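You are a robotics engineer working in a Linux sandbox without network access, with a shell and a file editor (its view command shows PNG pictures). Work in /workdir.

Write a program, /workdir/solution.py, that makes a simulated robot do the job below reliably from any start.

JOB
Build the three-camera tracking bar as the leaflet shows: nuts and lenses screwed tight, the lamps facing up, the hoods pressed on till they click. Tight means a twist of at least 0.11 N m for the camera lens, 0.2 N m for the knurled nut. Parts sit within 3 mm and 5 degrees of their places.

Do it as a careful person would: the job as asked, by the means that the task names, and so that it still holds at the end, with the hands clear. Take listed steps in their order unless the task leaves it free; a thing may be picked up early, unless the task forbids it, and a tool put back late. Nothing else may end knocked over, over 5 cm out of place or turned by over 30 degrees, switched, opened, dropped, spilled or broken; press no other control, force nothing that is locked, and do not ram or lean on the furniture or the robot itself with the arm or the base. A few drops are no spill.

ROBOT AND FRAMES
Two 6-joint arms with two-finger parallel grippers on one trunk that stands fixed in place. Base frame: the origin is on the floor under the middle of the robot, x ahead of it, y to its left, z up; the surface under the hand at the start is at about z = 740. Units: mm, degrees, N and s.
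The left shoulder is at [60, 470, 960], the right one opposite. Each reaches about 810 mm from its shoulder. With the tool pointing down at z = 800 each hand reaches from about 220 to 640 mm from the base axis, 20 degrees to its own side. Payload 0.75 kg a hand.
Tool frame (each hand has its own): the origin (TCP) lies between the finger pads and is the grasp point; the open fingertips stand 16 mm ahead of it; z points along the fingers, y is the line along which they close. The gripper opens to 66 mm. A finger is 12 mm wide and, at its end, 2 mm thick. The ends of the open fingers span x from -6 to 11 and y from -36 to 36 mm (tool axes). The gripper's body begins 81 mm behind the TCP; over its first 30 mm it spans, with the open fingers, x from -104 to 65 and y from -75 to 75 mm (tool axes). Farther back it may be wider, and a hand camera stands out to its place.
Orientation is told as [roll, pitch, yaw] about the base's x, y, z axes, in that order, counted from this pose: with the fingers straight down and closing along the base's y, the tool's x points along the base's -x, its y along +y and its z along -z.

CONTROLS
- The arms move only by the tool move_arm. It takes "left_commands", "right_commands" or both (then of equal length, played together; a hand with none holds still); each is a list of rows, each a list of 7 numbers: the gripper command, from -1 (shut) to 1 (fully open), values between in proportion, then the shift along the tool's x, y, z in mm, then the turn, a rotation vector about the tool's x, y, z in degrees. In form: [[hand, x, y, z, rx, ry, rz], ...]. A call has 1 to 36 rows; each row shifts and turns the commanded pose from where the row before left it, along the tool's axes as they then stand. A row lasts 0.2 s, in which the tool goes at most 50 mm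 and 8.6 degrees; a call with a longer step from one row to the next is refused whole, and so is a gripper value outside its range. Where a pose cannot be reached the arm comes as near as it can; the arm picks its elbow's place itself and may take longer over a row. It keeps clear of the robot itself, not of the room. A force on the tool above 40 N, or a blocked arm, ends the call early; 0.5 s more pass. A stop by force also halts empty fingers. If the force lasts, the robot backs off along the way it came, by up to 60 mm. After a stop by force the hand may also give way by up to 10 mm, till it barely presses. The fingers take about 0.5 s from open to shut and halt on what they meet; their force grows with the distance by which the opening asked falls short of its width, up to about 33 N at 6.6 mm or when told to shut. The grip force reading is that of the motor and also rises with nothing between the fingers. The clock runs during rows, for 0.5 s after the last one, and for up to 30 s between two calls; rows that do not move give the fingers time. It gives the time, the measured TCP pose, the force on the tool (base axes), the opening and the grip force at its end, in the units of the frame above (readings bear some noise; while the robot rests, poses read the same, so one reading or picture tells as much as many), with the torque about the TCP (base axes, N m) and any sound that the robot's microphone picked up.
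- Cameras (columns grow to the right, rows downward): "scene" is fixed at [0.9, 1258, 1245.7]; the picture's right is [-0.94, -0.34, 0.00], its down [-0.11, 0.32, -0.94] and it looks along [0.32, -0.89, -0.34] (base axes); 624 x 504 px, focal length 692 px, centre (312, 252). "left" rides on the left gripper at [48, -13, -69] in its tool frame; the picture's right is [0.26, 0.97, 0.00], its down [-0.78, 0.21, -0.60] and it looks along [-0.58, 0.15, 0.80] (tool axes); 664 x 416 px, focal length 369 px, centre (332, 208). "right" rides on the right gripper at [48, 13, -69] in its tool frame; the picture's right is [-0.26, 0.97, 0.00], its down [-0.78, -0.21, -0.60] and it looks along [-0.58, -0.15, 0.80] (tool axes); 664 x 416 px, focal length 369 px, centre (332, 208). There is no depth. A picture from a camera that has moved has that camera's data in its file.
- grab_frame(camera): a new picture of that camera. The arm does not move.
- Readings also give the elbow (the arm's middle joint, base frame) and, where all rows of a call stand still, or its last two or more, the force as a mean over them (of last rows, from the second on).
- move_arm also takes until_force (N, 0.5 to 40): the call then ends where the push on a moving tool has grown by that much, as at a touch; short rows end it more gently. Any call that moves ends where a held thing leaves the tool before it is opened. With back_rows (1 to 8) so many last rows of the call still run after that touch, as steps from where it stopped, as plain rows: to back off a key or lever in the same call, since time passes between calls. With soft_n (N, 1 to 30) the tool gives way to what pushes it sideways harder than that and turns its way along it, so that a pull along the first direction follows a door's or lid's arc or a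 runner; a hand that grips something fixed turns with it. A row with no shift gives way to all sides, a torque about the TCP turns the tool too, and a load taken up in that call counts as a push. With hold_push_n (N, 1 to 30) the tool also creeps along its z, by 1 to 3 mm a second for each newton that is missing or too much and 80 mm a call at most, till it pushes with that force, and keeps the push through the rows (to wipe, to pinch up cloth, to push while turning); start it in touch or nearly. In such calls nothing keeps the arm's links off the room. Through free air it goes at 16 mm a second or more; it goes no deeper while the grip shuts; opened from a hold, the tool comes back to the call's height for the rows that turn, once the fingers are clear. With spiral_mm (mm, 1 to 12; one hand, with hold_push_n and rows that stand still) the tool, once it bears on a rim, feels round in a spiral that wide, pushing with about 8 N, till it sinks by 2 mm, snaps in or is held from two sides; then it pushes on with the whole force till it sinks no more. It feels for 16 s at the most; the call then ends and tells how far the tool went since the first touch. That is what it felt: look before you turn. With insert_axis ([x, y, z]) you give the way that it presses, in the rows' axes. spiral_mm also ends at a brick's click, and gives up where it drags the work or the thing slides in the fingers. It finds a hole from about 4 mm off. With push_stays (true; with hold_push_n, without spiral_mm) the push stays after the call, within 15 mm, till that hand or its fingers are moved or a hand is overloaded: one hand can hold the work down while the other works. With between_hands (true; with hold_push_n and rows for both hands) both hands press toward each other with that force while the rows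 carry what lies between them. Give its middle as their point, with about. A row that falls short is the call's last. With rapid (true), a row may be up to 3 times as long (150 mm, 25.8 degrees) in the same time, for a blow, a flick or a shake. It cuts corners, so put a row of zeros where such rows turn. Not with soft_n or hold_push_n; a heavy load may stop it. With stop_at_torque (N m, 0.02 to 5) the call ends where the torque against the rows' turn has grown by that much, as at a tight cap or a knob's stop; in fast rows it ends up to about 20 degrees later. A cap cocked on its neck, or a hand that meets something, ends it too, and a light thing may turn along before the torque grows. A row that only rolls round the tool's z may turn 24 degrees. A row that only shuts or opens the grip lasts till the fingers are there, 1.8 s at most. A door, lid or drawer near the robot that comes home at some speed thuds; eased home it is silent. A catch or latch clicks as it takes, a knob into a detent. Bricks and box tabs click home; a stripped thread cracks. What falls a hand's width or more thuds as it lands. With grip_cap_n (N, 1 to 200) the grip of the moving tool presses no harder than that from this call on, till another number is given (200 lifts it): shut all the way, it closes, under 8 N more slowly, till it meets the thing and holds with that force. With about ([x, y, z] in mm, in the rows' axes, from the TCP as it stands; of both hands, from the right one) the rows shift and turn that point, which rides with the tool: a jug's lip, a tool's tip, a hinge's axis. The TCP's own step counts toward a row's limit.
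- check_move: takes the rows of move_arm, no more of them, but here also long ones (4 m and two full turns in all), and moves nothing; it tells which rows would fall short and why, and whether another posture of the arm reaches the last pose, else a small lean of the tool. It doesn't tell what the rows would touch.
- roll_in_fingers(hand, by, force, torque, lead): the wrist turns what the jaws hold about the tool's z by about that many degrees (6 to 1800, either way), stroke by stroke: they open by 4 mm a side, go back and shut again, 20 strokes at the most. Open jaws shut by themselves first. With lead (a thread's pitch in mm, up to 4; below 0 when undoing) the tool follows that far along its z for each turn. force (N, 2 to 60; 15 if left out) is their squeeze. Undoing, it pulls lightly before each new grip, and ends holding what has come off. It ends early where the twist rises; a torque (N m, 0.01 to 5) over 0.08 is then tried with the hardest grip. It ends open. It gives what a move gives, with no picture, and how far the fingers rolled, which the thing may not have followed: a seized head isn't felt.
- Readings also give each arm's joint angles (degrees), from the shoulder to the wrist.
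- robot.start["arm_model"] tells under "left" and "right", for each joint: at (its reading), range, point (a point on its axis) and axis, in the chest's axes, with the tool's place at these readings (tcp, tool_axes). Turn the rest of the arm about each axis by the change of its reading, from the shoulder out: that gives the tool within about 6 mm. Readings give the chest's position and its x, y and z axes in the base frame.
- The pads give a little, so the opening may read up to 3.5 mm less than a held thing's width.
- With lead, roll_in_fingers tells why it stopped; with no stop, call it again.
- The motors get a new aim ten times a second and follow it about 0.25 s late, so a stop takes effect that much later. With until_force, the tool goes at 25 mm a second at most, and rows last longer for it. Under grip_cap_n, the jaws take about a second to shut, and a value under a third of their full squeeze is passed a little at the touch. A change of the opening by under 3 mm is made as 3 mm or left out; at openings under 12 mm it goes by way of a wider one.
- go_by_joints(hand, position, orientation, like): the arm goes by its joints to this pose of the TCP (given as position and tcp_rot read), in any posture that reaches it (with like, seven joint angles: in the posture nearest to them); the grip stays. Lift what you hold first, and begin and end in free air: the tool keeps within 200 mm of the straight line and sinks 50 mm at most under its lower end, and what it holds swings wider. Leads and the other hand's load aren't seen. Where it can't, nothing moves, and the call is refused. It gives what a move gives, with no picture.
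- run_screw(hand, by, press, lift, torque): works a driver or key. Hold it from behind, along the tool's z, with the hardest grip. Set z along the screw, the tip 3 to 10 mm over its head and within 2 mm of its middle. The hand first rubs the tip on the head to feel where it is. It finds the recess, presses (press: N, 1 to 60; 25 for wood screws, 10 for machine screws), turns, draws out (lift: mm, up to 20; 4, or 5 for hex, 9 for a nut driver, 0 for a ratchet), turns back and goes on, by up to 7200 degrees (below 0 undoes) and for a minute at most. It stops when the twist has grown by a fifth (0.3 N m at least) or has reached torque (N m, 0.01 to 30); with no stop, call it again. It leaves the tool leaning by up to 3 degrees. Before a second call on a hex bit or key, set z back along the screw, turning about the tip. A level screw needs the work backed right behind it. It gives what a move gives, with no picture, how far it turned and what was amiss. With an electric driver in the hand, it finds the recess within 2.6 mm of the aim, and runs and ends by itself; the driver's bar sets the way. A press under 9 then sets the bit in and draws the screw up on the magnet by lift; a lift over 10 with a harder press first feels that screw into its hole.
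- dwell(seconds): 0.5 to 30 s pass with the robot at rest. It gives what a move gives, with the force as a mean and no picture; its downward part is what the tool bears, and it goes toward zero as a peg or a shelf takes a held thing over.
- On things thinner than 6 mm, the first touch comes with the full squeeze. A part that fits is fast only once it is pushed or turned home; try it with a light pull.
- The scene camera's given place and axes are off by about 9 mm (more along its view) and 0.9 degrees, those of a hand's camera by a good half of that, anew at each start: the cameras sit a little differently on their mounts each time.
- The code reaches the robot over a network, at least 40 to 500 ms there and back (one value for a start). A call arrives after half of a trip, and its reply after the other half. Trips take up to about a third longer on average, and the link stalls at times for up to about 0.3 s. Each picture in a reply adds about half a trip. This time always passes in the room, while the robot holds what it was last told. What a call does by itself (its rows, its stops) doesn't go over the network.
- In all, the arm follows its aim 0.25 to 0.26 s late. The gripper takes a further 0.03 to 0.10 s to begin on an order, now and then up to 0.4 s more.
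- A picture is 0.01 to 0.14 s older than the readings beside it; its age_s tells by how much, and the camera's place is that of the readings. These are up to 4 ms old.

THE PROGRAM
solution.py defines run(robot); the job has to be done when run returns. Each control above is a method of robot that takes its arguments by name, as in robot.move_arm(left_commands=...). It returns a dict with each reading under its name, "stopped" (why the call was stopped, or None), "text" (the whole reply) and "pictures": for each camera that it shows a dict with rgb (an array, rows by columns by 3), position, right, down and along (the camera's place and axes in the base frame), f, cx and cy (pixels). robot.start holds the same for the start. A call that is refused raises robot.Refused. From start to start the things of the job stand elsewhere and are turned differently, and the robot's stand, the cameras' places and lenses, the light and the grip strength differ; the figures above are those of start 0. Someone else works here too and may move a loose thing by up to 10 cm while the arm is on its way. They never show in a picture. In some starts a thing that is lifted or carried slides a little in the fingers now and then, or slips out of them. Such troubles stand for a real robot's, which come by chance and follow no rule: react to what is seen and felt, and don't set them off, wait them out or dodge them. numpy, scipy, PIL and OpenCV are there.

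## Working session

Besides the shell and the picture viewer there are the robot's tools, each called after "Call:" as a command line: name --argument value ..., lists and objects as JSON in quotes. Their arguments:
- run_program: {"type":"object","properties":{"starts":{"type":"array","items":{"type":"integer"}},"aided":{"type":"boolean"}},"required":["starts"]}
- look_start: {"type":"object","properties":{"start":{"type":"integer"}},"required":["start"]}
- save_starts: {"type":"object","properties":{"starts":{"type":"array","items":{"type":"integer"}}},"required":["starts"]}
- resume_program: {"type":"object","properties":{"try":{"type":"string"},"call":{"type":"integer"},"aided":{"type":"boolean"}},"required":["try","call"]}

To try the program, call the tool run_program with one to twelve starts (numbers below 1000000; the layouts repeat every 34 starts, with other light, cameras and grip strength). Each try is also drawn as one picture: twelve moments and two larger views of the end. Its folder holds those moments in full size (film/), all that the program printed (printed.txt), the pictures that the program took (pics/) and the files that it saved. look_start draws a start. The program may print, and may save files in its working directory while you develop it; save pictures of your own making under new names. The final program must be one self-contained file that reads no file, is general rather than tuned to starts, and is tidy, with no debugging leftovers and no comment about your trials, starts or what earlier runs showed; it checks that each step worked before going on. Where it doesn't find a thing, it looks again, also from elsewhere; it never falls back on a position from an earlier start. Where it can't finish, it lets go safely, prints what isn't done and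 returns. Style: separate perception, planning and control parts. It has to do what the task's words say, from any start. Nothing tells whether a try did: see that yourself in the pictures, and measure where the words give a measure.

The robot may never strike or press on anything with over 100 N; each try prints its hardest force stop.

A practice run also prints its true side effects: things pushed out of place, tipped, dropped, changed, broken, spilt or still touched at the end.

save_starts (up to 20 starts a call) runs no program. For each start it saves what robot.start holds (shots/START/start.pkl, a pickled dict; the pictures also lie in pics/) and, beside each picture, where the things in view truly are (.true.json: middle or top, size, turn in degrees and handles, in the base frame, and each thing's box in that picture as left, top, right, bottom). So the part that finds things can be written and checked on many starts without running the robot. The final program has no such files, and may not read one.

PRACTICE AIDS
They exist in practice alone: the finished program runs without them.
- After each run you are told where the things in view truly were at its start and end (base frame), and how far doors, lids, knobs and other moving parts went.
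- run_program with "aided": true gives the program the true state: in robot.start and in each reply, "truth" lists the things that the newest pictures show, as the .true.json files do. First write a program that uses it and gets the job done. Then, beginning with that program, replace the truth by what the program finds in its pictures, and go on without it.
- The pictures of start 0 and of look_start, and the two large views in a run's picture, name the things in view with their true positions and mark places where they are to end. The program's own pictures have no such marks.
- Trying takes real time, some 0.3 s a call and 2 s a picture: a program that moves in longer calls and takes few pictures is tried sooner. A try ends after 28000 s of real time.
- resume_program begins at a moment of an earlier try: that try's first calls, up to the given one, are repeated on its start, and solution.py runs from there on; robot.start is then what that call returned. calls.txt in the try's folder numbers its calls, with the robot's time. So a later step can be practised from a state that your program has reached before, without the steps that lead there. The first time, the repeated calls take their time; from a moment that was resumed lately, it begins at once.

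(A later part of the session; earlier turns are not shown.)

```bash
cd /workdir && cat src/e_finding.py src/f_world.py
```

```text
from b_kinematics import *
from d_parts import *
# ======================================================================================
# Perception: finding things in a picture
# ======================================================================================

GOOD_SUPPORT = 0.66
CLOSE = 180.0            # from this near, a picture tells a part's top from its foot
HOLES_SEEN = 45.0        # a fit of the cover with this much lengthwise support has found its holes


def on_table(x, y, yaw):
    return frame(turn_about(Z, yaw), (x, y, TABLE))


def blobs(mask, least=12):
    """Middle, area and mask of each connected patch."""
    count, labels, stats, middles = cv2.connectedComponentsWithStats(mask.astype(np.uint8))
    return [(middles[i], stats[i, cv2.CC_STAT_AREA], labels == i) for i in range(1, count)
            if stats[i, cv2.CC_STAT_AREA] >= least]


def outline(picture, shape, pose, margin=0):
    """The pixels that a shape covers, holes included."""
    return picture.covered([carry(pose, body.corners()) for body, _ in shape.solids], margin)


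def sight(picture, shape, guess, doubt, axes=np.eye(3), slide=0.0, hidden_by=(), reaches=(8, 5, 3, 3)):
    """Fits a shape near a pose; guess and result are in the base frame, doubt is along axes, slide in mm."""
    back, own = inverse(picture.pose), np.kron(np.eye(2), guess[:3, :3].T @ axes)
    distance = max(shape.distance(inverse(back @ guess)[None, :3, 3])[0], 60)
    reaches = [round(reach * max(1, 110 / distance)) for reach in reaches]
    fit = fit_shape(picture, shape, back @ guess, own @ doubt @ own.T, int(slide * picture.f / distance), reaches,
                    [(other, back @ pose) for other, pose in hidden_by])
    fit.pose, fit.distance = picture.pose @ fit.pose, distance
    return fit


def lamps(picture, pose):
    """1 if a ring at this pose shows lamps on its top, -1 if it lacks them, 0 if its top is not in view.

    From afar they may not show, and are taken to be there.
    """
    points = carry(pose, [18 * level(angle) + 10.5 * Z for angle in range(0, 360, 3)])
    pixels = picture.pixels_of(points).clip(-9, 9999)
    pixels, to_eye = pixels[picture.usable(pixels)], picture.pose[:3, 3] - pose[:3, 3]
    if len(pixels) < 50 or angle_between(to_eye, pose[:3, 2]) > 72:
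        return 0
    light = picture.sample(pixels[None])[0, :, LIGHT]
    peaks = light - ndimage.grey_opening(light, 9, mode="wrap")
    return 1 if np.mean(peaks > 0.15 * np.percentile(light, 25)) > 0.2 or np.linalg.norm(to_eye) > CLOSE + 20 else -1


def glass(picture, pose):
    """Whether a camera at this pose shows its glass."""
    pixel = picture.pixels_of(carry(pose, [CAMERA.height * Z])).clip(-9, 9999)
    column, row = pixel[0].astype(int)
    facing = angle_between(picture.pose[:3, 3] - pose[:3, 3], pose[:3, 2]) < 70
    return bool(facing and picture.usable(pixel)[0] and slate(picture)[row, column])


def merit(picture, kind, fit):
    """For choosing between fits of a part."""
    if kind.long:
        return fit.support * max(30, 10 + fit.lengthwise)
    marks = lamps(picture, fit.pose) if kind is RING else kind is CAMERA and glass(picture, fit.pose)
    return fit.support * fit.count ** 0.25 * (1 + 0.2 * marks)


def patches(picture, kind, mask, floor):
    """The pixel, place and mask of each patch that is about as large as a part of this kind on that floor."""
    for middle, area, patch in blobs(mask, 40):
        place = picture.on_plane(middle, floor + kind.height * (0.85 if kind.colour is silver else 0.5))
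        distance = np.linalg.norm(place - picture.pose[:3, 3])
        if over_table(place) and distance < 520 and 0.2 < area * (distance / picture.f / kind.width) ** 2 < 3.5:
            yield middle, place, patch


def stands_out(picture, kind, fit, patch, wanted):
    """Whether a fit covers its patch and has bare table around it."""
    inside = outline(picture, kind.shape, fit.pose, 2)
    around = grown(inside, 10) & ~inside & wanted
    return inside[patch].mean() > 0.7 and bare(picture)[around].sum() >= 0.6 * around.sum()


def find_small(picture, kind, wanted, hidden_by):
    """Fits a part of this kind, resting on the table as such parts do, to each patch of its colour."""
    for _, place, patch in patches(picture, kind, kind.colour(picture) & wanted, TABLE):
        fit = max((sight(picture, kind.shape, kind.resting(place, rotation), spread((8, 8, 2), (0.4, 0.4, 25)),
                         slide=14, hidden_by=hidden_by) for rotation in kind.attitudes(kind.tilts)),
                  key=lambda fit: merit(picture, kind, fit) * min(fit.share, 0.7))
        if fit.support > GOOD_SUPPORT and fit.share > 0.6 and stands_out(picture, kind, fit, patch, wanted):
            yield fit


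def tumbled_fits(picture, kind, pixel, floor, hidden_by):
    """Fits of a part that shows at this pixel and touches that floor, from all attitudes."""
    for rotation in kind.attitudes((0, 45, 90) if kind in (HOOD, CAMERA) else (0, 45, 90, 135, 180)):
        rise = carry(kind.resting(Z, rotation, floor), kind.height / 2 * Z)[2]
        yield sight(picture, kind.shape, kind.resting(picture.on_plane(pixel, rise), rotation, floor),
                    spread((8, 8, 5), (15, 15, 25)), slide=12, hidden_by=hidden_by, reaches=(10, 8, 5, 3, 3))


def long_fits(picture, shape, colour, height, wanted, hidden_by, resting=np.eye(4), propped=False):
    """Fits of the cover or the bar to long patches of its colour at that height. One end must be in view."""
    length = np.ptp(shape.points[:, 0])
    doubt = spread((12, 12, 10), (3, 10, 6)) if propped else spread((12, 12, 2), (0.4, 0.4, 6))
    for _, _, patch in blobs(colour(picture) & wanted, 1500):
        points = picture.on_plane(np.argwhere(patch)[::5, ::-1], TABLE + height)
        middle, sides, angle = cv2.minAreaRect(np.float32(points[:, :2]))
        pose = on_table(*middle, 90 + wrap(angle + 90 * (sides[1] > sides[0]) - 90, 180))
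        for end in (-1, 1) if over_table(points).mean() > 0.8 and 130 < max(sides) < length + 90 else ():
            fit = sight(picture, shape, pose @ shift(x=end * (length - max(sides)) / 2) @ resting, doubt,
                        slide=20, hidden_by=hidden_by, reaches=(12, 8, 5, 3, 3))
            if fit.share > 0.4 and sum(fit.ends) > 5 + len(fit.ends) / 2:
                yield fit


def find_long(picture, shape, colour, height, wanted, hidden_by):
    """Finds the cover or the bar standing on the table."""
    fits = [fit for fit in long_fits(picture, shape, colour, height, wanted, hidden_by) if fit.support > 0.82]
    return max(fits, key=lambda fit: fit.support ** 3 * fit.share, default=None)


def find_fallen_cover(picture, wanted, hidden_by):
    """Finds the cover on any of its long sides, or propped on the bar. Only its holes tell these apart."""
    fits = []
    for roll, height in ((0, 16.5), (180, 19), (90, 29), (-90, 29), (20, 27), (-20, 27), (24, 43), (-24, 43)):
        resting, propped = frame(turn_about(X, roll), height * Z) @ shift(z=-COVER.height / 2), roll % 90 > 0
        fits += [fit for fit in long_fits(picture, COVER.shape, slate, height + 5, wanted, hidden_by, resting, propped)
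                 if not propped or angle_between(fit.pose[:3, 2], Z) > 9]
    return max((fit for fit in fits if fit.support > 0.75 and fit.lengthwise > HOLES_SEEN),
               key=lambda fit: merit(picture, COVER, fit), default=None)


def find_chassis(picture):
    """Fits the bare chassis from pairs of its green boards; needs only a rough camera pose."""
    eye, fits = picture.pose[:3, 3], []
    boards = [picture.on_plane(middle, TABLE + 11.6)
              for middle, _, patch in blobs((picture.tints[GREEN] > 0.08) & picture.free, 40)
              if red(picture)[grown(patch, 5) & ~patch].mean() > 0.2]
    for a, b in itertools.combinations(sorted(boards, key=lambda point: point[1]), 2):
        for first, second in zip(BOARDS, BOARDS[1:]):
            scale = (second - first) / np.linalg.norm(b - a)
            if 0.8 < scale < 1.25:
                guess = frame(turn_about(Z, heading(b - a)), eye + scale * (a - eye)) @ shift(-first, 0, -11.6)
                fits.append(fit_shape(picture, CHASSIS.shape, inverse(picture.pose) @ guess,
                                      spread(15, 5), reaches=(14, 9, 5, 3, 3)))
    fits = [fit for fit in fits if fit.support > 0.75 and fit.count > 150]
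    return max(fits, key=lambda fit: fit.support ** 3 * fit.count, default=None)


def find_fingers(picture, mount, opening):
    """Fits the finger tips, which tells how the camera really sits on the hand."""
    picture = copy.copy(picture)
    picture.free = np.ones_like(picture.free)
    doubt = adjoint(mount) @ spread((4, 4, 8), 0.3) @ adjoint(mount).T
    shape, tries = fingers_shape(opening), itertools.product((0, -7, 7), (0, -7, 7), (0, -13, 13))
    fits = [fit_shape(picture, shape, inverse(mount @ shift(*by)), doubt, reaches=(60, 40, 25, 12, 6, 3, 3)) for by in tries]
    return max((fit for fit in fits if fit.support > 0.8 and fit.count > 80), key=lambda fit: round(fit.support, 1), default=None)


def misfit(fit, pose, noise):
    """How far a pose in the camera's frame is from a fit, in standard deviations."""
    covariance = np.linalg.inv(4 * fit.information + 1e-6 * np.eye(6)) + noise
    return np.linalg.solve(np.linalg.cholesky(covariance), step_of(inverse(fit.pose) @ pose))


class Calibration:
    """What an arm's readings leave out: each joint's offset and the camera's true place on the hand."""

    def __init__(self, chain, given_mount):
        self.chain, self.given_mount = chain, given_mount
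        self.finger_fits, self.sightings = [], []
        self.set(np.zeros(12))

    DOUBT = np.r_[np.radians([1.2, 0.8, 0.8, 3, 1.5, 4]), 4, 4, 8, np.radians([0.35] * 3)]

    def set(self, values):
        self.values, self.offsets, self.mount = values, values[:6], self.given_mount @ nudge(values[6:])

    def tool(self, joints):
        return self.chain.pose(joints + self.offsets)

    def misfits(self, places):
        """All misfits of this arm's pictures, with the chassis at these places."""
        found = [self.values / self.DOUBT]
        found += [misfit(fit, inverse(self.mount), spread(0.3, 0.1)) for fit in self.finger_fits]
        for joints, fit, place in self.sightings:
            lever = adjoint(inverse(self.mount @ fit.pose))
            seen = inverse(self.tool(joints) @ self.mount) @ places[place]
            found.append(misfit(fit, seen, lever @ spread(0.7, 0.25) @ lever.T))
        return np.concatenate(found)


def calibrate(calibrations):
    """Adjusts the arms' calibrations together, so that all their views of the chassis agree."""
    starts = {}
    for calibration in calibrations:
        for joints, fit, place in calibration.sightings:
            pose = calibration.tool(joints) @ calibration.mount @ fit.pose
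            starts[place] = (*pose[:2, 3], heading(pose[:3, 0]))
    scale = np.r_[np.tile(Calibration.DOUBT, len(calibrations)), np.ones(3 * len(starts))]

    def misfits(values):
        own, shared = np.split(values * scale, [12 * len(calibrations)])
        places = {place: on_table(*value) for place, value in zip(starts, shared.reshape(-1, 3))}
        for calibration, value in zip(calibrations, own.reshape(-1, 12)):
            calibration.set(value)
        return np.concatenate([calibration.misfits(places) for calibration in calibrations])

    values = np.concatenate([calibration.values for calibration in calibrations] + list(starts.values())) / scale
    return misfits(optimize.least_squares(misfits, values, loss="soft_l1", f_scale=2.0, max_nfev=20).x)
from e_finding import *
import copy
# ======================================================================================
# Perception: what is where on the table
# ======================================================================================


class Thing:
    """A part, or the bar as built so far, where it was last seen; fresh if in the newest picture."""

    def __init__(self, kind, pose, seen_from=np.inf):
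        self.kind, self.shape, self.pose, self.seen_from = kind, kind.shape, pose, seen_from
        self.original, self.fresh = self, True

    @property
    def middle(self):
        return carry(self.pose, self.kind.height / 2 * Z)

    @property
    def footprint(self):
        """The point under its middle at the height of the chassis's floor, as a list of points."""
        return np.r_[self.middle[:2], TABLE + 8][None]

    @property
    def tilt(self):
        return angle_between(self.pose[:3, 2], Z)

    @property
    def lying(self):
        return 45 < self.tilt < 135

    @property
    def radius(self):
        """Of the patch of table that it covers."""
        return np.hypot(self.kind.width, self.kind.height if self.lying else self.kind.width * (self.kind.period > 0)) / 2

    @property
    def fall(self):
        """The turn that would lay it flat on the side that is nearest to facing down."""
        down = -self.pose[2, :3]
        side = (1, 1, 0) if self.lying and not self.kind.period else np.abs(down) == np.abs(down).max()
        return turn_between(self.pose[:3, :3] @ (down * side), -Z)

    @property
    def askew(self):
        """Whether it is propped up, not flat on a side."""
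        return angle_between(self.fall[:, 2], Z) > 9

    @property
    def upright(self):
        return self.tilt < 45 and not self.askew

    def levelled(self):
        """Its pose, turned about its middle to rest flat, unless it is askew."""
        if self.askew:
            return self.pose
        return frame(self.fall @ self.pose[:3, :3], self.middle) @ shift(z=-self.kind.height / 2)

    def settled(self):
        """The pose that it falls into when it is let go on the table."""
        return self.kind.resting(self.middle, self.fall @ self.pose[:3, :3])

    def distance(self, points):
        return self.shape.distance(carry(inverse(self.pose), points))

    def at(self, pose):
        """The same thing, imagined at another pose."""
        twin = copy.copy(self)
        twin.pose = pose
        return twin


class World:
    """The bar, the loose parts and how well each bit of the table has been searched."""

    CELLS = np.array([(x, y, TABLE + 15) for x in range(260, 780, 20) for y in range(-620, 621, 20)])

    def __init__(self):
        self.bar = Thing(CHASSIS, None)
        self.bar.shape = chassis_shape()
        self.parts, self.fitted, self.open_slots = [], [], []
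        self.unsearched = np.ones(len(self.CELLS))
        self.nearest_x = np.inf
        self.disturbed = set()       # the kinds of which a part has been lost, and may rest in any way

    @property
    def has_bar(self):
        return self.bar.pose is not None

    @property
    def things(self):
        return [self.bar] * self.has_bar + self.parts

    @property
    def strays(self):
        """The loose parts that are on the bar."""
        return [part for part in self.parts if self.bar.distance(part.footprint) < 0.1]

    def loose(self, kind):
        return [part for part in self.parts if part.kind is kind]

    def fitted_count(self, kind):
        return sum(slot.kind is kind for slot in self.fitted)

    def missing(self):
        """The kinds of which not all parts are accounted for."""
        kinds = [kind for kind in (COVER, *SMALL_KINDS) if len(self.loose(kind)) + self.fitted_count(kind) < kind.count]
        return kinds if self.has_bar else [CHASSIS] + kinds

    def fit(self, part, slot):
        """The part now belongs to the bar."""
        self.parts.remove(part)
        self.open_slots.remove(slot)
        self.fitted.append(slot)
        self.bar.shape.include(part.shape, np.array([slot.x, 0, slot.seat]))

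    def lose(self, thing):
        """The thing is not where it was; it is likeliest to be found near there."""
        self.unsearched = np.maximum(self.unsearched, 0.05 + 3 * np.exp(
            -(np.linalg.norm(self.CELLS[:, :2] - thing.middle[:2], axis=1) / 130) ** 2))
        if thing is self.bar:
            thing.pose = None
        else:
            self.parts = [part for part in self.parts if part is not thing.original]
            self.disturbed.add(thing.kind)

    def place(self, thing, pose, held=None):
        """Notes a thing's new pose. What rests on the bar goes along with it, and a round part keeps its spin."""
        if not thing.kind.period:
            pose = frame(turn_between(thing.pose[:3, 2], pose[:3, 2]) @ thing.pose[:3, :3], pose[:3, 3])
        for part in self.strays if thing is self.bar else ():
            if part is not held:
                part.pose = pose @ inverse(thing.pose) @ part.pose
        thing.pose = pose

    def in_front(self, picture, thing):
        """The shapes and poses of the things that may hide this one."""
        line = np.linspace(thing.middle, picture.pose[:3, 3], 20)
        return [(other.shape, other.pose) for other in self.things
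                if other is not thing and (thing.kind.long or other.distance(line).min() < 40)]

    def notice(self, picture, held=None):
        """Takes in a picture: checks the things that it should show, and looks for others."""
        wanted = picture.free.copy()
        for thing in self.things:
            if thing is held or self.confirm(picture, thing, held):
                wanted &= ~outline(picture, thing.shape, thing.pose, 4)
        hiders = [(thing.shape, thing.pose) for thing in self.things]
        if not self.has_bar:
            colour, height = (slate, 35) if self.fitted_count(COVER) else (red, 12)
            fit = find_long(picture, self.bar.shape, colour, height, wanted, hiders)
            if fit:
                self.bar.pose, self.bar.seen_from, self.bar.fresh = fit.pose, fit.distance, True
                wanted &= ~outline(picture, self.bar.shape, fit.pose, 4)
        for kind in (COVER, *SMALL_KINDS):
            if self.fitted_count(kind) == kind.count:
                continue
            hiders = [(thing.shape, thing.pose) for thing in self.things if thing.kind.long or thing is held]
            if kind is COVER:
                fits = [kind in self.disturbed and find_fallen_cover(picture, wanted, hiders)
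                        or find_long(picture, kind.shape, slate, 22, wanted, hiders)]
            else:
                fits = find_small(picture, kind, wanted, hiders)
            for fit in filter(None, fits):
                self.add(Thing(kind, fit.pose, fit.distance), held)
                wanted &= ~outline(picture, kind.shape, fit.pose, 4)
        self.search_slots(picture, held)
        for kind in SMALL_KINDS:
            if kind in self.disturbed and kind in self.missing() and self.has_bar:
                self.search_widely(picture, kind, wanted, held)
        self.unsearched[self.in_view(picture, picture.pose)] *= 0.2

    def add(self, new, held):
        for old in list(self.parts):
            overlap = np.linalg.norm(old.middle - new.middle) < (old.kind.width + new.kind.width) / 2.5
            if old is not held and (overlap or old.kind is new.kind is COVER):
                self.parts.remove(old)
        self.parts.append(new)
        self.nearest_x = min(self.nearest_x, new.middle[0])

    def search_slots(self, picture, held):
        """Looks for missing parts in the slots that are being filled."""
        for slot in self.open_slots if self.has_bar else ():
            for height in {slot.landing, slot.seat}:
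                part = Thing(slot.kind, slot.pose(self.bar, height))
                if slot.kind in self.missing() and not any(slot.holds(self.bar, other) for other in self.parts):
                    fit = self.measure(picture, part)
                    if (fit and fit.support > 0.8 and self.colour_share(picture, part.at(fit.pose)) > 0.25
                            and (slot.kind is not COVER or fit.lengthwise > HOLES_SEEN)):
                        self.add(Thing(slot.kind, fit.pose, fit.distance), held)

    def search_widely(self, picture, kind, wanted, held):
        """Looks for a lost part that has tumbled, or has come to rest on the bar."""
        bar, hiders = self.bar, [(thing.shape, thing.pose) for thing in self.things]
        mask = kind.colour(picture) & picture.free & ~(slate(picture) & (kind is LENS))
        for part in self.parts + [Thing(slot.kind, slot.pose(bar, slot.seat)) for slot in self.fitted]:
            if part.kind.colour is kind.colour:
                mask &= ~outline(picture, part.shape, part.pose, 3)
        mask, found = grown(~grown(~mask, 2), 2), []
        for floor in TABLE + np.array([0, 46, 64] if self.fitted_count(COVER) else [0, 15, 32]):
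            for pixel, place, patch in patches(picture, kind, mask, floor):
                if floor == TABLE or bar.distance(place[None]) < kind.width:
                    found += [fit for fit in tumbled_fits(picture, kind, pixel, floor, hiders)
                              if fit.support > 0.8 and fit.share > 0.5 and self.could_be(Thing(kind, fit.pose))
                              and stands_out(picture, kind, fit, patch, wanted)]
        if found:
            fit = max(found, key=lambda fit: merit(picture, kind, fit))
            self.add(Thing(kind, fit.pose, fit.distance), held)

    def could_be(self, part):
        """Whether a part could rest at its pose: on the table or on a long thing, and not inside that."""
        points, height = carry(part.pose, part.shape.points), part.shape.lowest(part.pose) - TABLE
        depth = max((thing.shape.depth(carry(inverse(thing.pose), points)).max()
                     for thing in self.things if thing.kind.long), default=-np.inf)
        return height > -7 and depth < 5 and (height < 7 or depth > -7)

    def measure(self, picture, thing):
        """The best fit of a thing near where it is thought to be, or None if that isn't in view."""
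        kind, guess, hiders, back = thing.kind, thing.levelled(), self.in_front(picture, thing), inverse(picture.pose)
        edges = Edges(picture, thing.shape, back @ guess, [(shape, back @ pose) for shape, pose in hiders])
        distance = thing.distance(picture.pose[None, :3, 3])
        if (len(edges.points) < 25 if kind.long else edges.share < 0.45) or distance > 480:
            return None
        if thing is self.bar:
            guess[2, 3] = TABLE
        guesses = [(guess, 0), (guess, 12)]
        if kind.long:
            guesses += [(guess @ shift(x=x), 0) for x in (-5, 5)]
        reversible = thing.lying if kind is CAMERA else 180 in kind.tilts or kind in self.disturbed - {HOOD}
        if distance < CLOSE and reversible:
            guesses += [(kind.flipped(guess), slide) for slide in (0, 12)]

        def likelihood(fit):
            twin = thing.at(fit.pose)
            return (merit(picture, kind, fit) * (1 - 0.006 * np.linalg.norm(twin.middle - thing.middle))
                    * (0.96 if angle_between(fit.pose[:3, 2], guess[:3, 2]) > 20 else 1) * (0.95 if twin.askew else 1))

        tilt = 6 if thing.askew else 4 if kind in ON_COLLAR and guess[2, 3] > TABLE + 30 else 0.4
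        doubt = spread((4, 4, 6 if thing.askew else 2), (tilt, tilt, 1.5 if kind.long else 6))
        fits = [sight(picture, thing.shape, guess, doubt, slide=slide, hidden_by=hiders) for guess, slide in guesses]
        if kind in self.disturbed - {COVER} and distance < CLOSE and 0.4 < max(fit.support for fit in fits) < 0.8:
            others = tumbled_fits(picture, kind, picture.pixels_of(thing.middle), thing.shape.lowest(guess), hiders)
            fits += [fit for fit in others if fit.support > 0.85 and self.could_be(thing.at(fit.pose))]
        best = max(fit.support for fit in fits)
        return max((fit for fit in fits if fit.support > best - 0.16), key=likelihood)

    def colour_share(self, picture, thing):
        """How much of the thing's place in the picture has its colour; all of it, if too little is in view."""
        pixels = outline(picture, thing.shape, thing.pose) & picture.free
        for other in self.things:
            if other is not thing.original and other.distance(np.linspace(thing.middle + 20 * Z, picture.pose[:3, 3], 20)).min() < 10:
                pixels &= ~outline(picture, other.shape, other.pose, 3)
        return thing.kind.colour(picture)[pixels].mean() if pixels.sum() > 100 else 1.0

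    def confirm(self, picture, thing, held=None):
        """Measures a thing anew if it is in view. False if the picture doesn't bear its pose out."""
        fit, thing.fresh = self.measure(picture, thing), False
        if fit is None:
            return True
        slid = thing.kind is COVER and sum(fit.ends) < 0.25 * len(fit.ends) - 4
        if fit.support > GOOD_SUPPORT and not slid:
            if fit.distance < max(250, thing.seen_from):
                self.place(thing, fit.pose, held)
                thing.seen_from, thing.fresh = fit.distance, True
            return True
        if thing.kind.long:
            hidden = COVER in self.missing() or thing is self.bar and any(part.kind is COVER for part in self.strays)
            gone = slid or fit.support < 0.45 and fit.count > 100 and fit.share > 0.25 and not hidden
        else:
            gone = self.colour_share(picture, thing) < 0.12 or not self.could_be(thing)
        if gone:
            self.lose(thing)
        return False

    def in_view(self, picture, camera):
        """Which cells a picture like this one shows well, taken with the camera at that pose."""
        seen = carry(inverse(camera), self.CELLS)
        distance, pixels = np.linalg.norm(seen, axis=1), picture.pixels(seen).clip(-99, 9999)
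        shown = (distance < 470) & (camera[2, 3] - TABLE > 0.55 * distance)
        for step in ((20, 0), (-20, 0), (0, 20), (0, -20)):
            shown &= picture.usable(pixels + step)
        return shown
```

```bash
cd /workdir && cat src/g_plan.py
```

```text
from f_world import *
# ======================================================================================
# Planning: the leaflet's steps
# ======================================================================================


class Slot:
    """The place of one part on the bar.

    Heights are those of the part's foot over the chassis's: at approach it is clear of everything, at
    entry it meets its counterpart, at landing (or up to slack higher) it rests under a light push, and
    at seat it is home. Seen that low and no farther aside than leeway, it can only be in the slot.
    A part that has to be screwed or pressed home is gripped for it with the TCP at the height grip.
    A threaded one runs freely for so many turns, and then needs that twist.
    """

    def __init__(self, kind, x, approach, entry, landing, seat, slack=2.8, leeway=7.0, grip=None, turns=0.0, twist=0.0):
        self.kind, self.x, self.grip, self.turns, self.twist = kind, x, grip, turns, twist
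        self.approach, self.entry, self.landing, self.seat = approach, entry, landing, seat
        self.slack, self.leeway = slack, leeway
        self.filled = 0              # how often a part has been put in
        self.turned = 0.0            # how many turns a part has been screwed on

    def pose(self, bar, height=0.0):
        return bar.pose @ shift(self.x, 0, height)

    def tool(self, bar, held, rotation, height):
        """The tool's pose, turned about as given, that has the held part over the slot at this height."""
        goal, period = self.pose(bar, height), self.kind.period
        part = goal[:3, :3].T @ rotation @ held[:3, :3]
        part = turn_between(part[:, 2], Z) @ part
        if period:
            part = turn_about(Z, round(heading(part[:, 0]) / period) * period)
        return goal @ frame(part) @ inverse(held)

    def height_of(self, bar, part):
        return (inverse(self.pose(bar)) @ part.pose)[2, 3]

    def holds(self, bar, part):
        """Whether the part has gone in as far as a push takes it."""
        pose, period = inverse(self.pose(bar)) @ part.pose, self.kind.period
        askew = max(angle_between(pose[:3, 2], Z), abs(wrap(heading(pose[:3, 0]), period)) if period else 0)
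        aside, high = np.linalg.norm(pose[:2, 3]), pose[2, 3] - self.landing
        if part.kind is not self.kind:
            return False
        if self.turned:
            return aside < 25 and askew < 20
        return aside < self.leeway and askew < (1.2 if part.kind.long else 5) and high < self.slack

    def perches(self, bar, part):
        """Whether a ring has one side up on the cover's collar. That hardly shows, so a fourth try is let pass."""
        pose = inverse(self.pose(bar)) @ part.pose
        highest = pose[2, 3] + RING.width / 2 * np.linalg.norm(pose[:2, 2])
        return part.kind is RING and self.filled < 4 and highest > self.seat + 3.4


def leaflet():
    """The slots of each step, in the order of building."""
    return [[Slot(CAMERA, x, 40, 19.7, 11, 11) for x in STATIONS],
            [Slot(COVER, 0, 78, 30, 11, 11)],
            [Slot(NUT, x, 80, 60, 51, 44, slack=4.5, grip=67.5, turns=6.0, twist=0.2) for x in STUDS],
            [Slot(LENS, x, 68, 48, 44, 41, leeway=4.5, grip=69, turns=2.9, twist=0.11) for x in STATIONS],
            [Slot(RING, x, 95, 75, 45, 44, slack=4) for x in STATIONS],
            [Slot(HOOD, x, 92, 54, 46, 44, grip=75) for x in STATIONS]]


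# ======================================================================================
# Planning: grasps, places, routes and views
# ======================================================================================

FULL_OPENING = 66.0
PAD_MIDDLE = 3.5                     # along the tool's x
MAX_STRETCH = 585.0                  # of the arm, from shoulder to wrist
BACK, BACK_SLOPE = 690.0, 0.4        # the leaflet and its carton stand behind this, leaning back
TRUNK = Box((364, 1400), 0, 820)     # the robot keeps its hands out of this
STAND_OFF = 45.0                     # how far the hand stays back to look at a thing
FRONT = 362.0                        # from here on, if not before, the table bears a part
UPRIGHT_SPAN = 581.0                 # how far from the shoulder the hand can stand upright over the bar
LEANS = (0, 10, 20, 30, 40, 50)
RIGHTING_LEANS = (-40, -30, -20, 0, 20, 45)

# What the long things are dragged by: measures for the fingers, and the pose at the +x end.
POCKET = Kind("pocket", 0, None, None, 41.7, 19.7, 12.5, period=180), frame(turn_about(Z, 90), (160, 0, 0))
WEB = Kind("web", 0, None, None, 30.5, 42, 24, period=180), frame(turn_about(Z, 90), (190, 0, 0))
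COVER_END = Kind("cover end", 0, None, None, 57.8, 44, 24, period=180), shift(x=190)


def finger_spheres(opening):
    """Spheres (x, y, z, radius) in the tool frame that stand for the fingers."""
    tips, roots = FINGER_HULLS[0].reshape(2, 4, 3)
    rings = [tips + part * (roots - tips) for part in (0, 0.1, 0.2, 0.35, 0.5, 0.7, 1)]
    points = np.vstack(rings + [(ring + np.roll(ring, 1, 0))[1::2] / 2 for ring in rings] + [FINGER_HULLS[1]])
    points = np.vstack([(points + opening / 2 * Y) * (1, side, 1) for side in (-1, 1)])
    return np.c_[points, np.zeros(len(points))]


def hand_spheres(arm, opening):
    body = itertools.product(np.linspace(-96, 57, 9), np.linspace(-67, 67, 8), (-89, -125), (12,))
    camera = np.r_[carry(arm.calibration.mount, -8 * Z), 20]
    return np.vstack([finger_spheres(opening), list(body), camera, (0, 0, -170, 60), (0, 0, -230, 60)])


def part_spheres(part, held):
    points = part.shape.points[::2]
    return np.c_[carry(held, points), np.zeros(len(points))]


def view_pose(arm, target, distance, yaw, lean):
    """The tool's pose from which the hand camera sees the target between the fingers."""
    rotation = hand_axes(yaw, lean)
    way = rotation @ unit((-0.33, 0.08 * arm.sign, 0.94))
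    return frame(rotation, target - distance * way - rotation @ arm.calibration.mount[:3, 3])


def rest_pose(arm):
    return frame(hand_axes(0), (330, 450 * arm.sign, 930))


def bearing(arm, place):
    return heading(place - arm.chain.shoulder)


def span(arm, places):
    return np.linalg.norm(places[..., :2] - arm.chain.shoulder[:2], axis=-1)


def strain(arm, tool):
    """A cost for poses near the end of the arm's reach, or with the wrist turned far round."""
    away = abs(wrap(heading(tool[:3, 1]) - 90 - bearing(arm, tool[:3, 3])))
    return 0.5 * max(0.0, arm.chain.stretch(tool) - 555) + 0.05 * away


class Grasp:
    """A way to take a thing by a handle (a small part is its own). held is the thing's pose in the tool frame.

    With twist, the fingers meet it askew by that angle, which is good enough for dragging it.
    """

    def __init__(self, arm, thing, handle, yaw, lean, twist=0.0):
        self.arm, self.thing, self.lean, self.twist, self.width = arm, thing, lean, twist, handle.kind.width
        self.opening = FULL_OPENING if twist else min(FULL_OPENING, self.width + 15)
        rotation, kind = hand_axes(yaw + twist, lean), handle.kind
        height, self.tip = kind.height, kind.tip
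        if (handle.lying or handle.askew) and not kind.long:
            height = 2 * (handle.middle[2] - kind.shape.lowest(handle.levelled()))
            self.tip = max(3.5, height / 2 - 10)
        position = handle.middle - rotation @ (PAD_MIDDLE, 0, 17.2 - min(9, (height - self.tip) / 2))
        position[2] = handle.middle[2] - height / 2 + self.tip - (FINGER_HULLS[0][:2] @ rotation.T)[:, 2].min()
        self.origin, self.planned = thing.at(thing.levelled()), frame(rotation, position)
        if handle.askew and kind.long:
            self.planned = frame(handle.fall.T, handle.middle) @ moved(self.planned, -handle.middle)
        self.held = inverse(self.planned) @ self.origin.pose
        self.cost = 0.6 * abs(lean) + 2 * abs(twist) + strain(arm, self.planned)

    def tool(self):
        """The tool's pose for the thing as last seen."""
        return self.thing.levelled() @ inverse(self.held)

    def held_from(self, tool):
        """The thing's pose in the tool frame once the fingers have closed on it at this pose."""
        return shift(y=(inverse(self.tool()) @ tool)[1, 3]) @ inverse(tool) @ self.thing.levelled()


class Move:
    """A grasp, and the tool's pose at the end: the thing is carried there, perhaps into a slot, or dragged."""

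    def __init__(self, grasp, tool, slot=None, drags=False):
        self.grasp, self.tool, self.slot, self.drags = grasp, tool, slot, drags


def resting_tool(part, held, rotation, spot):
    """The tool's pose, turned as given, that has the held part over the spot, and it or the fingers on the table."""
    pose = frame(rotation) @ held
    lowest = min(part.shape.lowest(pose), (FINGER_HULLS[0][:2] @ rotation[2]).min() - 1.5)
    return frame(rotation, (*(spot - part.at(pose).middle)[:2], TABLE - lowest))


class Planner:
    """Chooses how to take things, where to put them, and the ways between. It moves nothing."""

    def __init__(self, world, arms):
        self.world, self.arms = world, arms
        self.views, self.failed, self.used_spots = [], [], []

    # Room and reach

    @property
    def front(self):
        return min(FRONT, self.world.nearest_x)

    def room(self, tool, spheres, but=None, back=BACK):
        """The least gap between the spheres and everything around. Finger tips may come near the table."""
        points, radii = carry(tool, spheres[:, :3]), spheres[:, 3]
        heights, back = points[:, 2] - TABLE, max(back, tool[0, 3] + 35)
        gaps = [heights + 8 * (radii == 0), (back + BACK_SLOPE * heights - points[:, 0]) * 0.93, TRUNK.distance(points)]
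        gaps += [thing.distance(points) for thing in self.world.things
                 if (but is None or thing is not but.original) and thing.distance(tool[None, :3, 3])[0] < 260]
        return (np.min(gaps, axis=0) - radii).min()

    def possible(self, arm, tool, spheres, but=None, margin=4.0):
        before = tool @ shift(z=-STAND_OFF)
        return (arm.chain.stretch(tool) <= MAX_STRETCH and arm.chain.stretch(before) <= MAX_STRETCH + 10
                and self.room(tool, spheres, but) >= margin and all(arm.posture(pose) is not None for pose in (tool, before)))

    def lifted(self, arm, tool, spheres, height):
        """The pose above this one that has all spheres that high, drawn in if the arm is too short for it."""
        lowest = (carry(tool, spheres[:, :3])[:, 2] - spheres[:, 3]).min()
        tool = moved(tool, max(0.0, TABLE + height - lowest) * Z)
        return moved(tool, -max(0.0, arm.chain.stretch(tool) - MAX_STRETCH - 10) * level(bearing(arm, tool[:3, 3])))

    def route(self, arm, goal, joints, spheres, but=None):
        """The lowest free way to a goal, as postures: over the start, perhaps a detour, and over the goal."""
        options, back = [], max(arm.pose[0, 3], goal[0, 3]) + 35
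        for detour in ([], [arm.posture(rest_pose(arm))]):
            for height in (100, 130) if self.world.missing() else (50, 75, 100, 130):
                postures = [arm.joints_for(self.lifted(arm, arm.pose, spheres, height), arm.joints), *detour,
                            arm.joints_for(self.lifted(arm, goal, spheres, height), joints)]
                room = np.inf
                for a, b in zip(postures, postures[1:]):
                    weighted = np.abs(b - a) @ (600, 600, 400, 250, 250, 130)
                    for posture in np.linspace(a, b, 2 + int(weighted / 25)):
                        tool = arm.calibration.tool(posture)
                        lowest = carry(tool, spheres[:, :3])[:, 2].min() - TABLE
                        room = min(room, lowest, self.room(tool, spheres, but, max(BACK, back)))
                if room > 17:
                    return postures
                options.append((room, postures))
        return max(options, key=lambda option: option[0])[1]

    # Grasps

    def grasps(self, part, leans=LEANS, twists=(0,), arms=None, facing=None):
        """The best free grasp for each arm and lean, cheapest first; with facing, of those that face about that way."""
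        if part.kind.period:
            across = part.pose[:3, 1:2].T if part.kind.long else part.pose[:3, :2].T
            yaws = [heading(axis) + side for axis in across if abs(axis[2]) < 0.6 for side in (-90, 90)]
        elif part.lying or part.askew:
            yaws = heading(part.pose[:3, 2]) + np.array([0, 180])
        else:
            yaws, twists = range(0, 360, 15), (0,)
        found = []
        for arm, lean in itertools.product(arms or self.arms, leans):
            if span(arm, part.middle) < MAX_STRETCH + 10 + WRIST_TO_TCP * np.sin(np.radians(abs(lean))):
                found += self.first_free([Grasp(arm, part, part, yaw, lean, twist) for twist in twists
                                          for yaw in yaws if facing is None or abs(wrap(yaw - facing)) < 60])
        return sorted(found, key=lambda grasp: grasp.cost)

    def doubt(self, grasp):
        """A cost for grasps like those that have failed lately."""
        return 30 * sum(old.arm is grasp.arm and old.thing.kind is grasp.thing.kind
                        and np.abs(step_of(inverse(old.planned) @ grasp.planned) / np.repeat([60, 0.16], 3)).max() < 1
                        for old in self.failed)

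    def first_free(self, grasps):
        for grasp in grasps:
            grasp.cost += self.doubt(grasp)
        for margin in (9.0, 4.0, 1.5):
            for grasp in sorted(grasps, key=lambda grasp: grasp.cost):
                if self.possible(grasp.arm, grasp.planned, hand_spheres(grasp.arm, grasp.opening), grasp.thing, margin):
                    grasp.cost += 3 * (9 - margin)
                    return [grasp]
        return []

    # Moves of one part

    def fitting(self, part, slot):
        """Takes an upright part, or the cover if it is only propped up, straight to its slot."""
        bar, propped = self.world.bar, part.kind.long and part.askew and part.tilt < 45
        if not (part.upright or propped):
            return None
        for grasp in self.grasps(part, LEANS[2:] if propped else LEANS[2:4] if part.kind.long else LEANS[:3]):
            arm, spheres = grasp.arm, hand_spheres(grasp.arm, grasp.opening)
            yaws = [-90 * arm.sign] if part.kind.long else range(-180, 180, part.kind.period or 15)
            tools = [slot.tool(bar, grasp.held, hand_axes(yaw, grasp.lean), slot.landing) for yaw in yaws]
            for tool in sorted(tools, key=lambda tool: strain(arm, tool) + 0.1 * abs(wrap(heading(tool[:3, 1]) - 90))):
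                if (self.possible(arm, tool, spheres[spheres[:, 2] < 8], part, 3.0)
                        and arm.chain.stretch(moved(tool, (slot.approach - slot.landing) * Z)) < MAX_STRETCH + 10):
                    return Move(grasp, tool, slot)
        return None

    def righting_ways(self, part):
        """To stand a part up, the hand leans one way to take it and the other way to set it down.

        What is left of the tilt falls away on the table. A part that is upside down is first laid on its side.
        """
        wanted, spare, ways = 90 if part.tilt > 110 else part.tilt, (0 if part.tilt > 110 else part.tilt / 6), []
        for before, after in () if part.upright else itertools.permutations(RIGHTING_LEANS, 2):
            miss = abs(wanted - spare - abs(after - before))
            facing = heading(part.pose[:3, 2]) + 180 * (before > after) if part.askew or part.lying else None
            for grasp in self.grasps(part, (before,), facing=facing) if miss < 12 else ():
                grasp.cost += 2.0 * miss - 0.6 * abs(before) + 20 * (before > 30)
                ways.append((grasp, after))
        return ways

    def moving(self, part, server, **wishes):
        """Sets a part down elsewhere: upright if that can be done, else resting as it does now."""
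        return (self.best_move(part, self.righting_ways(part), server, **wishes)
                or self.best_move(part, [(grasp, grasp.lean) for grasp in self.grasps(part)], server, **wishes)
                or self.pulling(part))

    def pulling(self, part):
        """Drags a part that can't be taken squarely a little way toward the arm."""
        for grasp in self.grasps(part, twists=(-40, -28, -15, 15, 28, 40, 90)):
            for length, away in itertools.product((60, 40, 25), (0, 30, -30, 60, -60)):
                goal = moved(grasp.origin.pose, -length * level(bearing(grasp.arm, part.middle) + away))
                if self.can_drag(grasp, goal) and all(self.is_free(twin, 6) for twin in self.sweep(part, goal)[1:]):
                    return Move(grasp, goal @ inverse(grasp.held), drags=True)
        return None

    def best_move(self, part, ways, server, then=None, keep_off=(), aside=False):
        """The cheapest of the ways (a grasp and the lean at the end) to a free spot that suits the arm server.

        then tells whether the part would stand well there; aside prefers spots away from the middle.
        """
        spots = np.array([(x, y, TABLE + 8) for x in np.arange(self.front, 620, 15)
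                          for y in range(-460, 461, 20)])
        others = [thing for thing in self.world.things if thing is not part.original] + list(keep_off)
        gaps = np.min([thing.distance(spots) for thing in others], axis=0) - part.radius
        reach = span(server, spots)
        ways_gone = np.linalg.norm(spots - part.middle, axis=1)
        costs = (1.2 * np.maximum(0, 45 - gaps) + 0.6 * np.maximum(0, reach - 550) + 0.3 * np.maximum(0, 330 - reach)
                 + 0.04 * ways_gone + 0.4 * np.maximum(0, self.front + 50 - spots[:, 0])
                 + 0.3 * aside * np.maximum(0, 320 - np.abs(spots[:, 1]))
                 + 25 * sum(np.linalg.norm((spots - used)[:, :2], axis=1) < 45 for used in self.used_spots[:-1]))
        options = []
        for grasp, lean in ways:
            near = span(grasp.arm, spots) < MAX_STRETCH - 5 + WRIST_TO_TCP * np.sin(np.radians(abs(lean)))
            cost = costs + grasp.cost + 0.4 * np.maximum(0, span(grasp.arm, spots) - 3.3 * abs(lean) - 555)
            options += [(cost[i], grasp, lean, spots[i]) for i in np.flatnonzero(near & (gaps > 8) & (ways_gone > 60 * aside))]
        fallback = None
        for _, grasp, lean, spot in sorted(options, key=lambda option: option[0])[:120]:
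            for tool in itertools.islice(self.set_downs(grasp, lean, spot), 2 if part.upright else 9):
                result = part.at(part.at(tool @ grasp.held).settled())
                if (then is None or then(result)) if result.upright else self.righting_ways(result):
                    return Move(grasp, tool)
                if fallback is None and (result.tilt < part.tilt - 30 or np.linalg.norm(spot - part.middle) > 60):
                    fallback = Move(grasp, tool)
        return fallback

    def set_downs(self, grasp, lean, spot):
        arm, spheres = grasp.arm, hand_spheres(grasp.arm, grasp.opening)
        tools = [resting_tool(grasp.thing, grasp.held, hand_axes(yaw, lean), spot) for yaw in range(0, 360, 20)]
        for tool in sorted(tools, key=lambda tool: strain(arm, tool)):
            if self.possible(arm, tool, spheres, grasp.thing, 8.0):
                yield tool

    def stowing(self, grasp, held):
        """The tool's pose that puts a held part back down, as near as may be to where it came from."""
        part, origin = grasp.thing, grasp.origin
        spots = origin.middle + np.array([(x, y, 0) for x in range(-120, 121, 20) for y in range(-200, 201, 20)])
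        spheres = hand_spheres(grasp.arm, grasp.opening)
        for spot in sorted(spots, key=lambda spot: np.linalg.norm(spot - origin.middle)):
            tool = resting_tool(part, held, origin.pose[:3, :3] @ grasp.held[:3, :3].T, spot)
            if (spot[0] > self.front - 5 and self.is_free(part.at(tool @ held), 12)
                    and self.possible(grasp.arm, tool, spheres, part)):
                return tool
        return origin.pose @ inverse(held)

    def is_free(self, part, margin):
        points = carry(part.pose, part.shape.points)
        return all(thing.distance(points).min() > margin for thing in self.world.things if thing is not part.original)

    def server(self, slot):
        """The arm that can stand upright over a slot."""
        return min(self.arms, key=lambda arm: span(arm, slot.pose(self.world.bar)[:3, 3]))

    def fetching(self, slots):
        """The next move toward filling one of the slots: what has fallen on the bar first, then the hardest slot."""
        world, kind = self.world, slots[0].kind
        move = self.clearing([part for part in world.strays if part.kind not in (kind, COVER)], [world.bar])
        if move or kind is COVER:
            return move or self.fetching_cover(world.loose(COVER)[0], slots[0])
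        parts = [part for part in world.strays if part.kind is kind][:1]
        if parts:
            slot = min(slots, key=lambda slot: parts[0].distance(slot.pose(world.bar)[None, :3, 3]))
        else:
            parts = world.loose(kind)
            slot = max(slots, key=lambda slot: abs(slot.x) / 100 + min(span(self.server(slot), part.middle) for part in parts))
        parts.sort(key=lambda part: span(self.server(slot), part.middle))
        for part in parts:
            move = self.fitting(part, slot)
            if move:
                return move
        for part in parts:
            move = self.moving(part, self.server(slot), then=lambda result: self.fitting(result, slot))
            if move:
                return move
        return self.clearing(self.neighbours(parts[0]), parts[:1]) or self.making_room(parts[0])

    def fetching_cover(self, cover, slot):
        """Fits the cover, or drags it to where that can be done, unless it has fallen over or hangs on the bar."""
        move = self.fitting(cover, slot)
        if move is None and cover.tilt < 45 and cover.shape.lowest(cover.pose) < TABLE + 7:
            move = self.dragging(cover, self.cover_goal(cover, slot))
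        return move

    def making_room(self, part):
        """Drags the bar away from a part that lies too close to it."""
        bar = self.world.bar
        end, side, _ = np.sign(carry(inverse(bar.pose), part.middle))
        goal = bar.pose @ frame(turn_about(Z, -3 * side * end), -35 * side * Y)
        return self.dragging(bar, goal) if bar.distance(part.middle[None]) < 50 else None

    def neighbours(self, thing):
        gaps = {part: thing.distance(part.middle[None])[0] for part in self.world.parts
                if not part.kind.long and part is not thing}
        return [part for part in sorted(gaps, key=gaps.get) if gaps[part] < 120]

    def clearing(self, parts, keep_off):
        """A move that takes one of these parts away from those things."""
        for part in parts:
            move = self.moving(part, self.arms[0 if part.middle[1] > 0 else 1], keep_off=keep_off, aside=True)
            if move:
                return move
        return None

    # Dragging the long things

    def sweep(self, thing, goal):
        """The thing at poses along its straight way to the goal."""
        count = 2 + int(np.linalg.norm(goal[:3, 3] - thing.pose[:3, 3]) / 25)
        return [thing.at(between(thing.pose, goal, part)) for part in np.linspace(0, 1, count)]

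    def in_the_way(self, thing, goal):
        sweep, found = self.sweep(thing, goal), []
        for part in self.world.parts:
            gaps = [twin.distance(part.footprint)[0] - part.radius for twin in sweep]
            if not part.kind.long and min(gaps) < min(14, gaps[0] - 1):
                found.append(part)
        return found

    def bar_goal(self):
        """Where the bar has to go, or None if it may stay.

        One arm or the other must stand upright over each slot, and parts pass from arm to arm in front of it.
        """
        def suits(pose, spare):
            places = carry(pose, np.outer(STATIONS + STUDS, X))
            return (np.min([span(arm, places) for arm in self.arms], axis=0).max() < UPRIGHT_SPAN - spare
                    and pose[0, 3] > self.front + 65 + spare and abs(pose[0, 0]) < 0.15)

        bar = self.world.bar
        if suits(bar.pose, -6 if self.world.fitted else 0):
            return None
        goals = [on_table(x, y, 90 * np.sign(bar.pose[1, 0])) for x in range(377, 440, 10) for y in (-120, -40, 40, 120)]
        return min((goal for goal in goals if suits(goal, 8)), key=lambda goal: self.effort(bar, goal))

    def effort(self, thing, goal):
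        return np.linalg.norm(goal[:3, 3] - thing.pose[:3, 3]) + 150 * len(self.in_the_way(thing, goal))

    def cover_goal(self, cover, slot):
        """The nearest place on its own side of the bar from which the cover can be fitted."""
        bar_x = self.world.bar.pose[0, 3]
        goals = [on_table(bar_x + x, y, 90 * np.sign(cover.pose[1, 0])) for y in range(-240, 241, 20)
                 for x in (range(90, 171, 20) if cover.middle[0] > bar_x else [-85])]
        goals = [goal for goal in goals if min(span(arm, goal[:3, 3]) for arm in self.arms) < MAX_STRETCH + 50]
        goals.sort(key=lambda goal: self.effort(cover, goal))
        return next((goal for goal in goals if self.fitting(cover.at(goal), slot)), goals[0])

    def can_drag(self, grasp, goal):
        spheres = hand_spheres(grasp.arm, grasp.opening)
        return all(self.possible(grasp.arm, twin.pose @ inverse(grasp.held), spheres, grasp.thing)
                   for twin in self.sweep(grasp.thing, goal))

    def dragging(self, thing, goal):
        """Clears the way of a long thing, or if it is clear, drags it all or half of the way.

        It swings round as it is dragged, so it is taken by the end that has farther to go.
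        """
        blockers = self.in_the_way(thing, goal)
        kind, offset = WEB if thing.kind is COVER else COVER_END if self.world.fitted_count(COVER) else POCKET
        grasps = []
        for end, arm, facing, lean in itertools.product((0, 180), self.arms, (0, 180), LEANS):
            handle, there = (pose @ frame(turn_about(Z, end)) @ offset for pose in (thing.levelled(), goal))
            grasps.append(Grasp(arm, thing, Thing(kind, handle), heading(handle[:3, 0]) + facing, lean))
            grasps[-1].cost += self.doubt(grasps[-1]) - 3 * np.linalg.norm((there - handle)[:2, 3])
        for share in () if blockers else (1.0, 0.5):
            end = between(thing.pose, moved(goal, (thing.pose[2, 3] - TABLE) * Z), share)
            for grasp in sorted(grasps, key=lambda grasp: grasp.cost):
                if self.can_drag(grasp, end):
                    return Move(grasp, end @ inverse(grasp.held), drags=True)
        return self.clearing(blockers or self.neighbours(thing), self.sweep(thing, goal))

    # Views

    def calibration_view(self, arm, middle, number):
        """One of a few unlike views of the chassis, leaning out as far as it takes to reach it."""
        aside, distance, yaw, lean = ((60, 380, -10, 5), (90, 230, -45, 0), (130, 200, 15, 0), (110, 300, -20, -15),
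                                      (40, 400, -50, 30))[number]
        for extra in range(0, 45, 3):
            tool = view_pose(arm, middle + arm.sign * (aside + extra) * Y, distance, arm.sign * yaw, lean + extra)
            if self.possible(arm, tool, hand_spheres(arm, FULL_OPENING), margin=20):
                return tool
        return None

    def watching_view(self, arm):
        """A view of the arm's own half of the bar, out of the way of the other hand over its middle."""
        target = self.world.bar.pose[:3, 3] + (0, 90 * arm.sign, 35)
        for yaw, lean in itertools.product((40, 25, 55), (20, 30, 10)):
            tool = view_pose(arm, target, 230, -arm.sign * yaw, lean)
            if self.possible(arm, tool, hand_spheres(arm, FULL_OPENING), margin=15):
                break
        return tool

    def close_view(self, part):
        """An arm and a pose from which a part's tilt and height can be made out."""
        arm = min(self.arms, key=lambda arm: span(arm, part.middle))
        for lean in LEANS:
            tool = view_pose(arm, part.middle, CLOSE - 25, bearing(arm, part.middle), lean)
            if self.possible(arm, tool, hand_spheres(arm, FULL_OPENING), margin=15):
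                break
        return arm, tool

    def list_views(self, arm, picture):
        """Lists where this arm can look from and which cells it then sees, given one of its pictures."""
        for x, y, away, lean in itertools.product((320, 430, 540, 660), (-30, 120, 270, 410, 540), (-30, 30), (-15, 5, 25)):
            target = np.array([x, arm.sign * y, TABLE + 10])
            tool = view_pose(arm, target, 300, bearing(arm, target) + away, lean)
            if tool[0, 3] < 560 and arm.chain.stretch(tool) < MAX_STRETCH and arm.posture(tool) is not None:
                self.views.append((arm, tool, self.world.in_view(picture, tool @ arm.calibration.mount)))

    def best_view(self, weights):
        """The arm and pose that show most of the cells that weigh most. A view just taken counts less."""
        def worth(view):
            arm, tool, cells = view
            way = np.linalg.norm(tool[:3, 3] - arm.pose[:3, 3])
            return weights[cells].sum() * (0.3 if way < 30 else 1 / (1 + way / 2000))
        return max((view for view in self.views if not view[0].load), key=worth)[:2]
```

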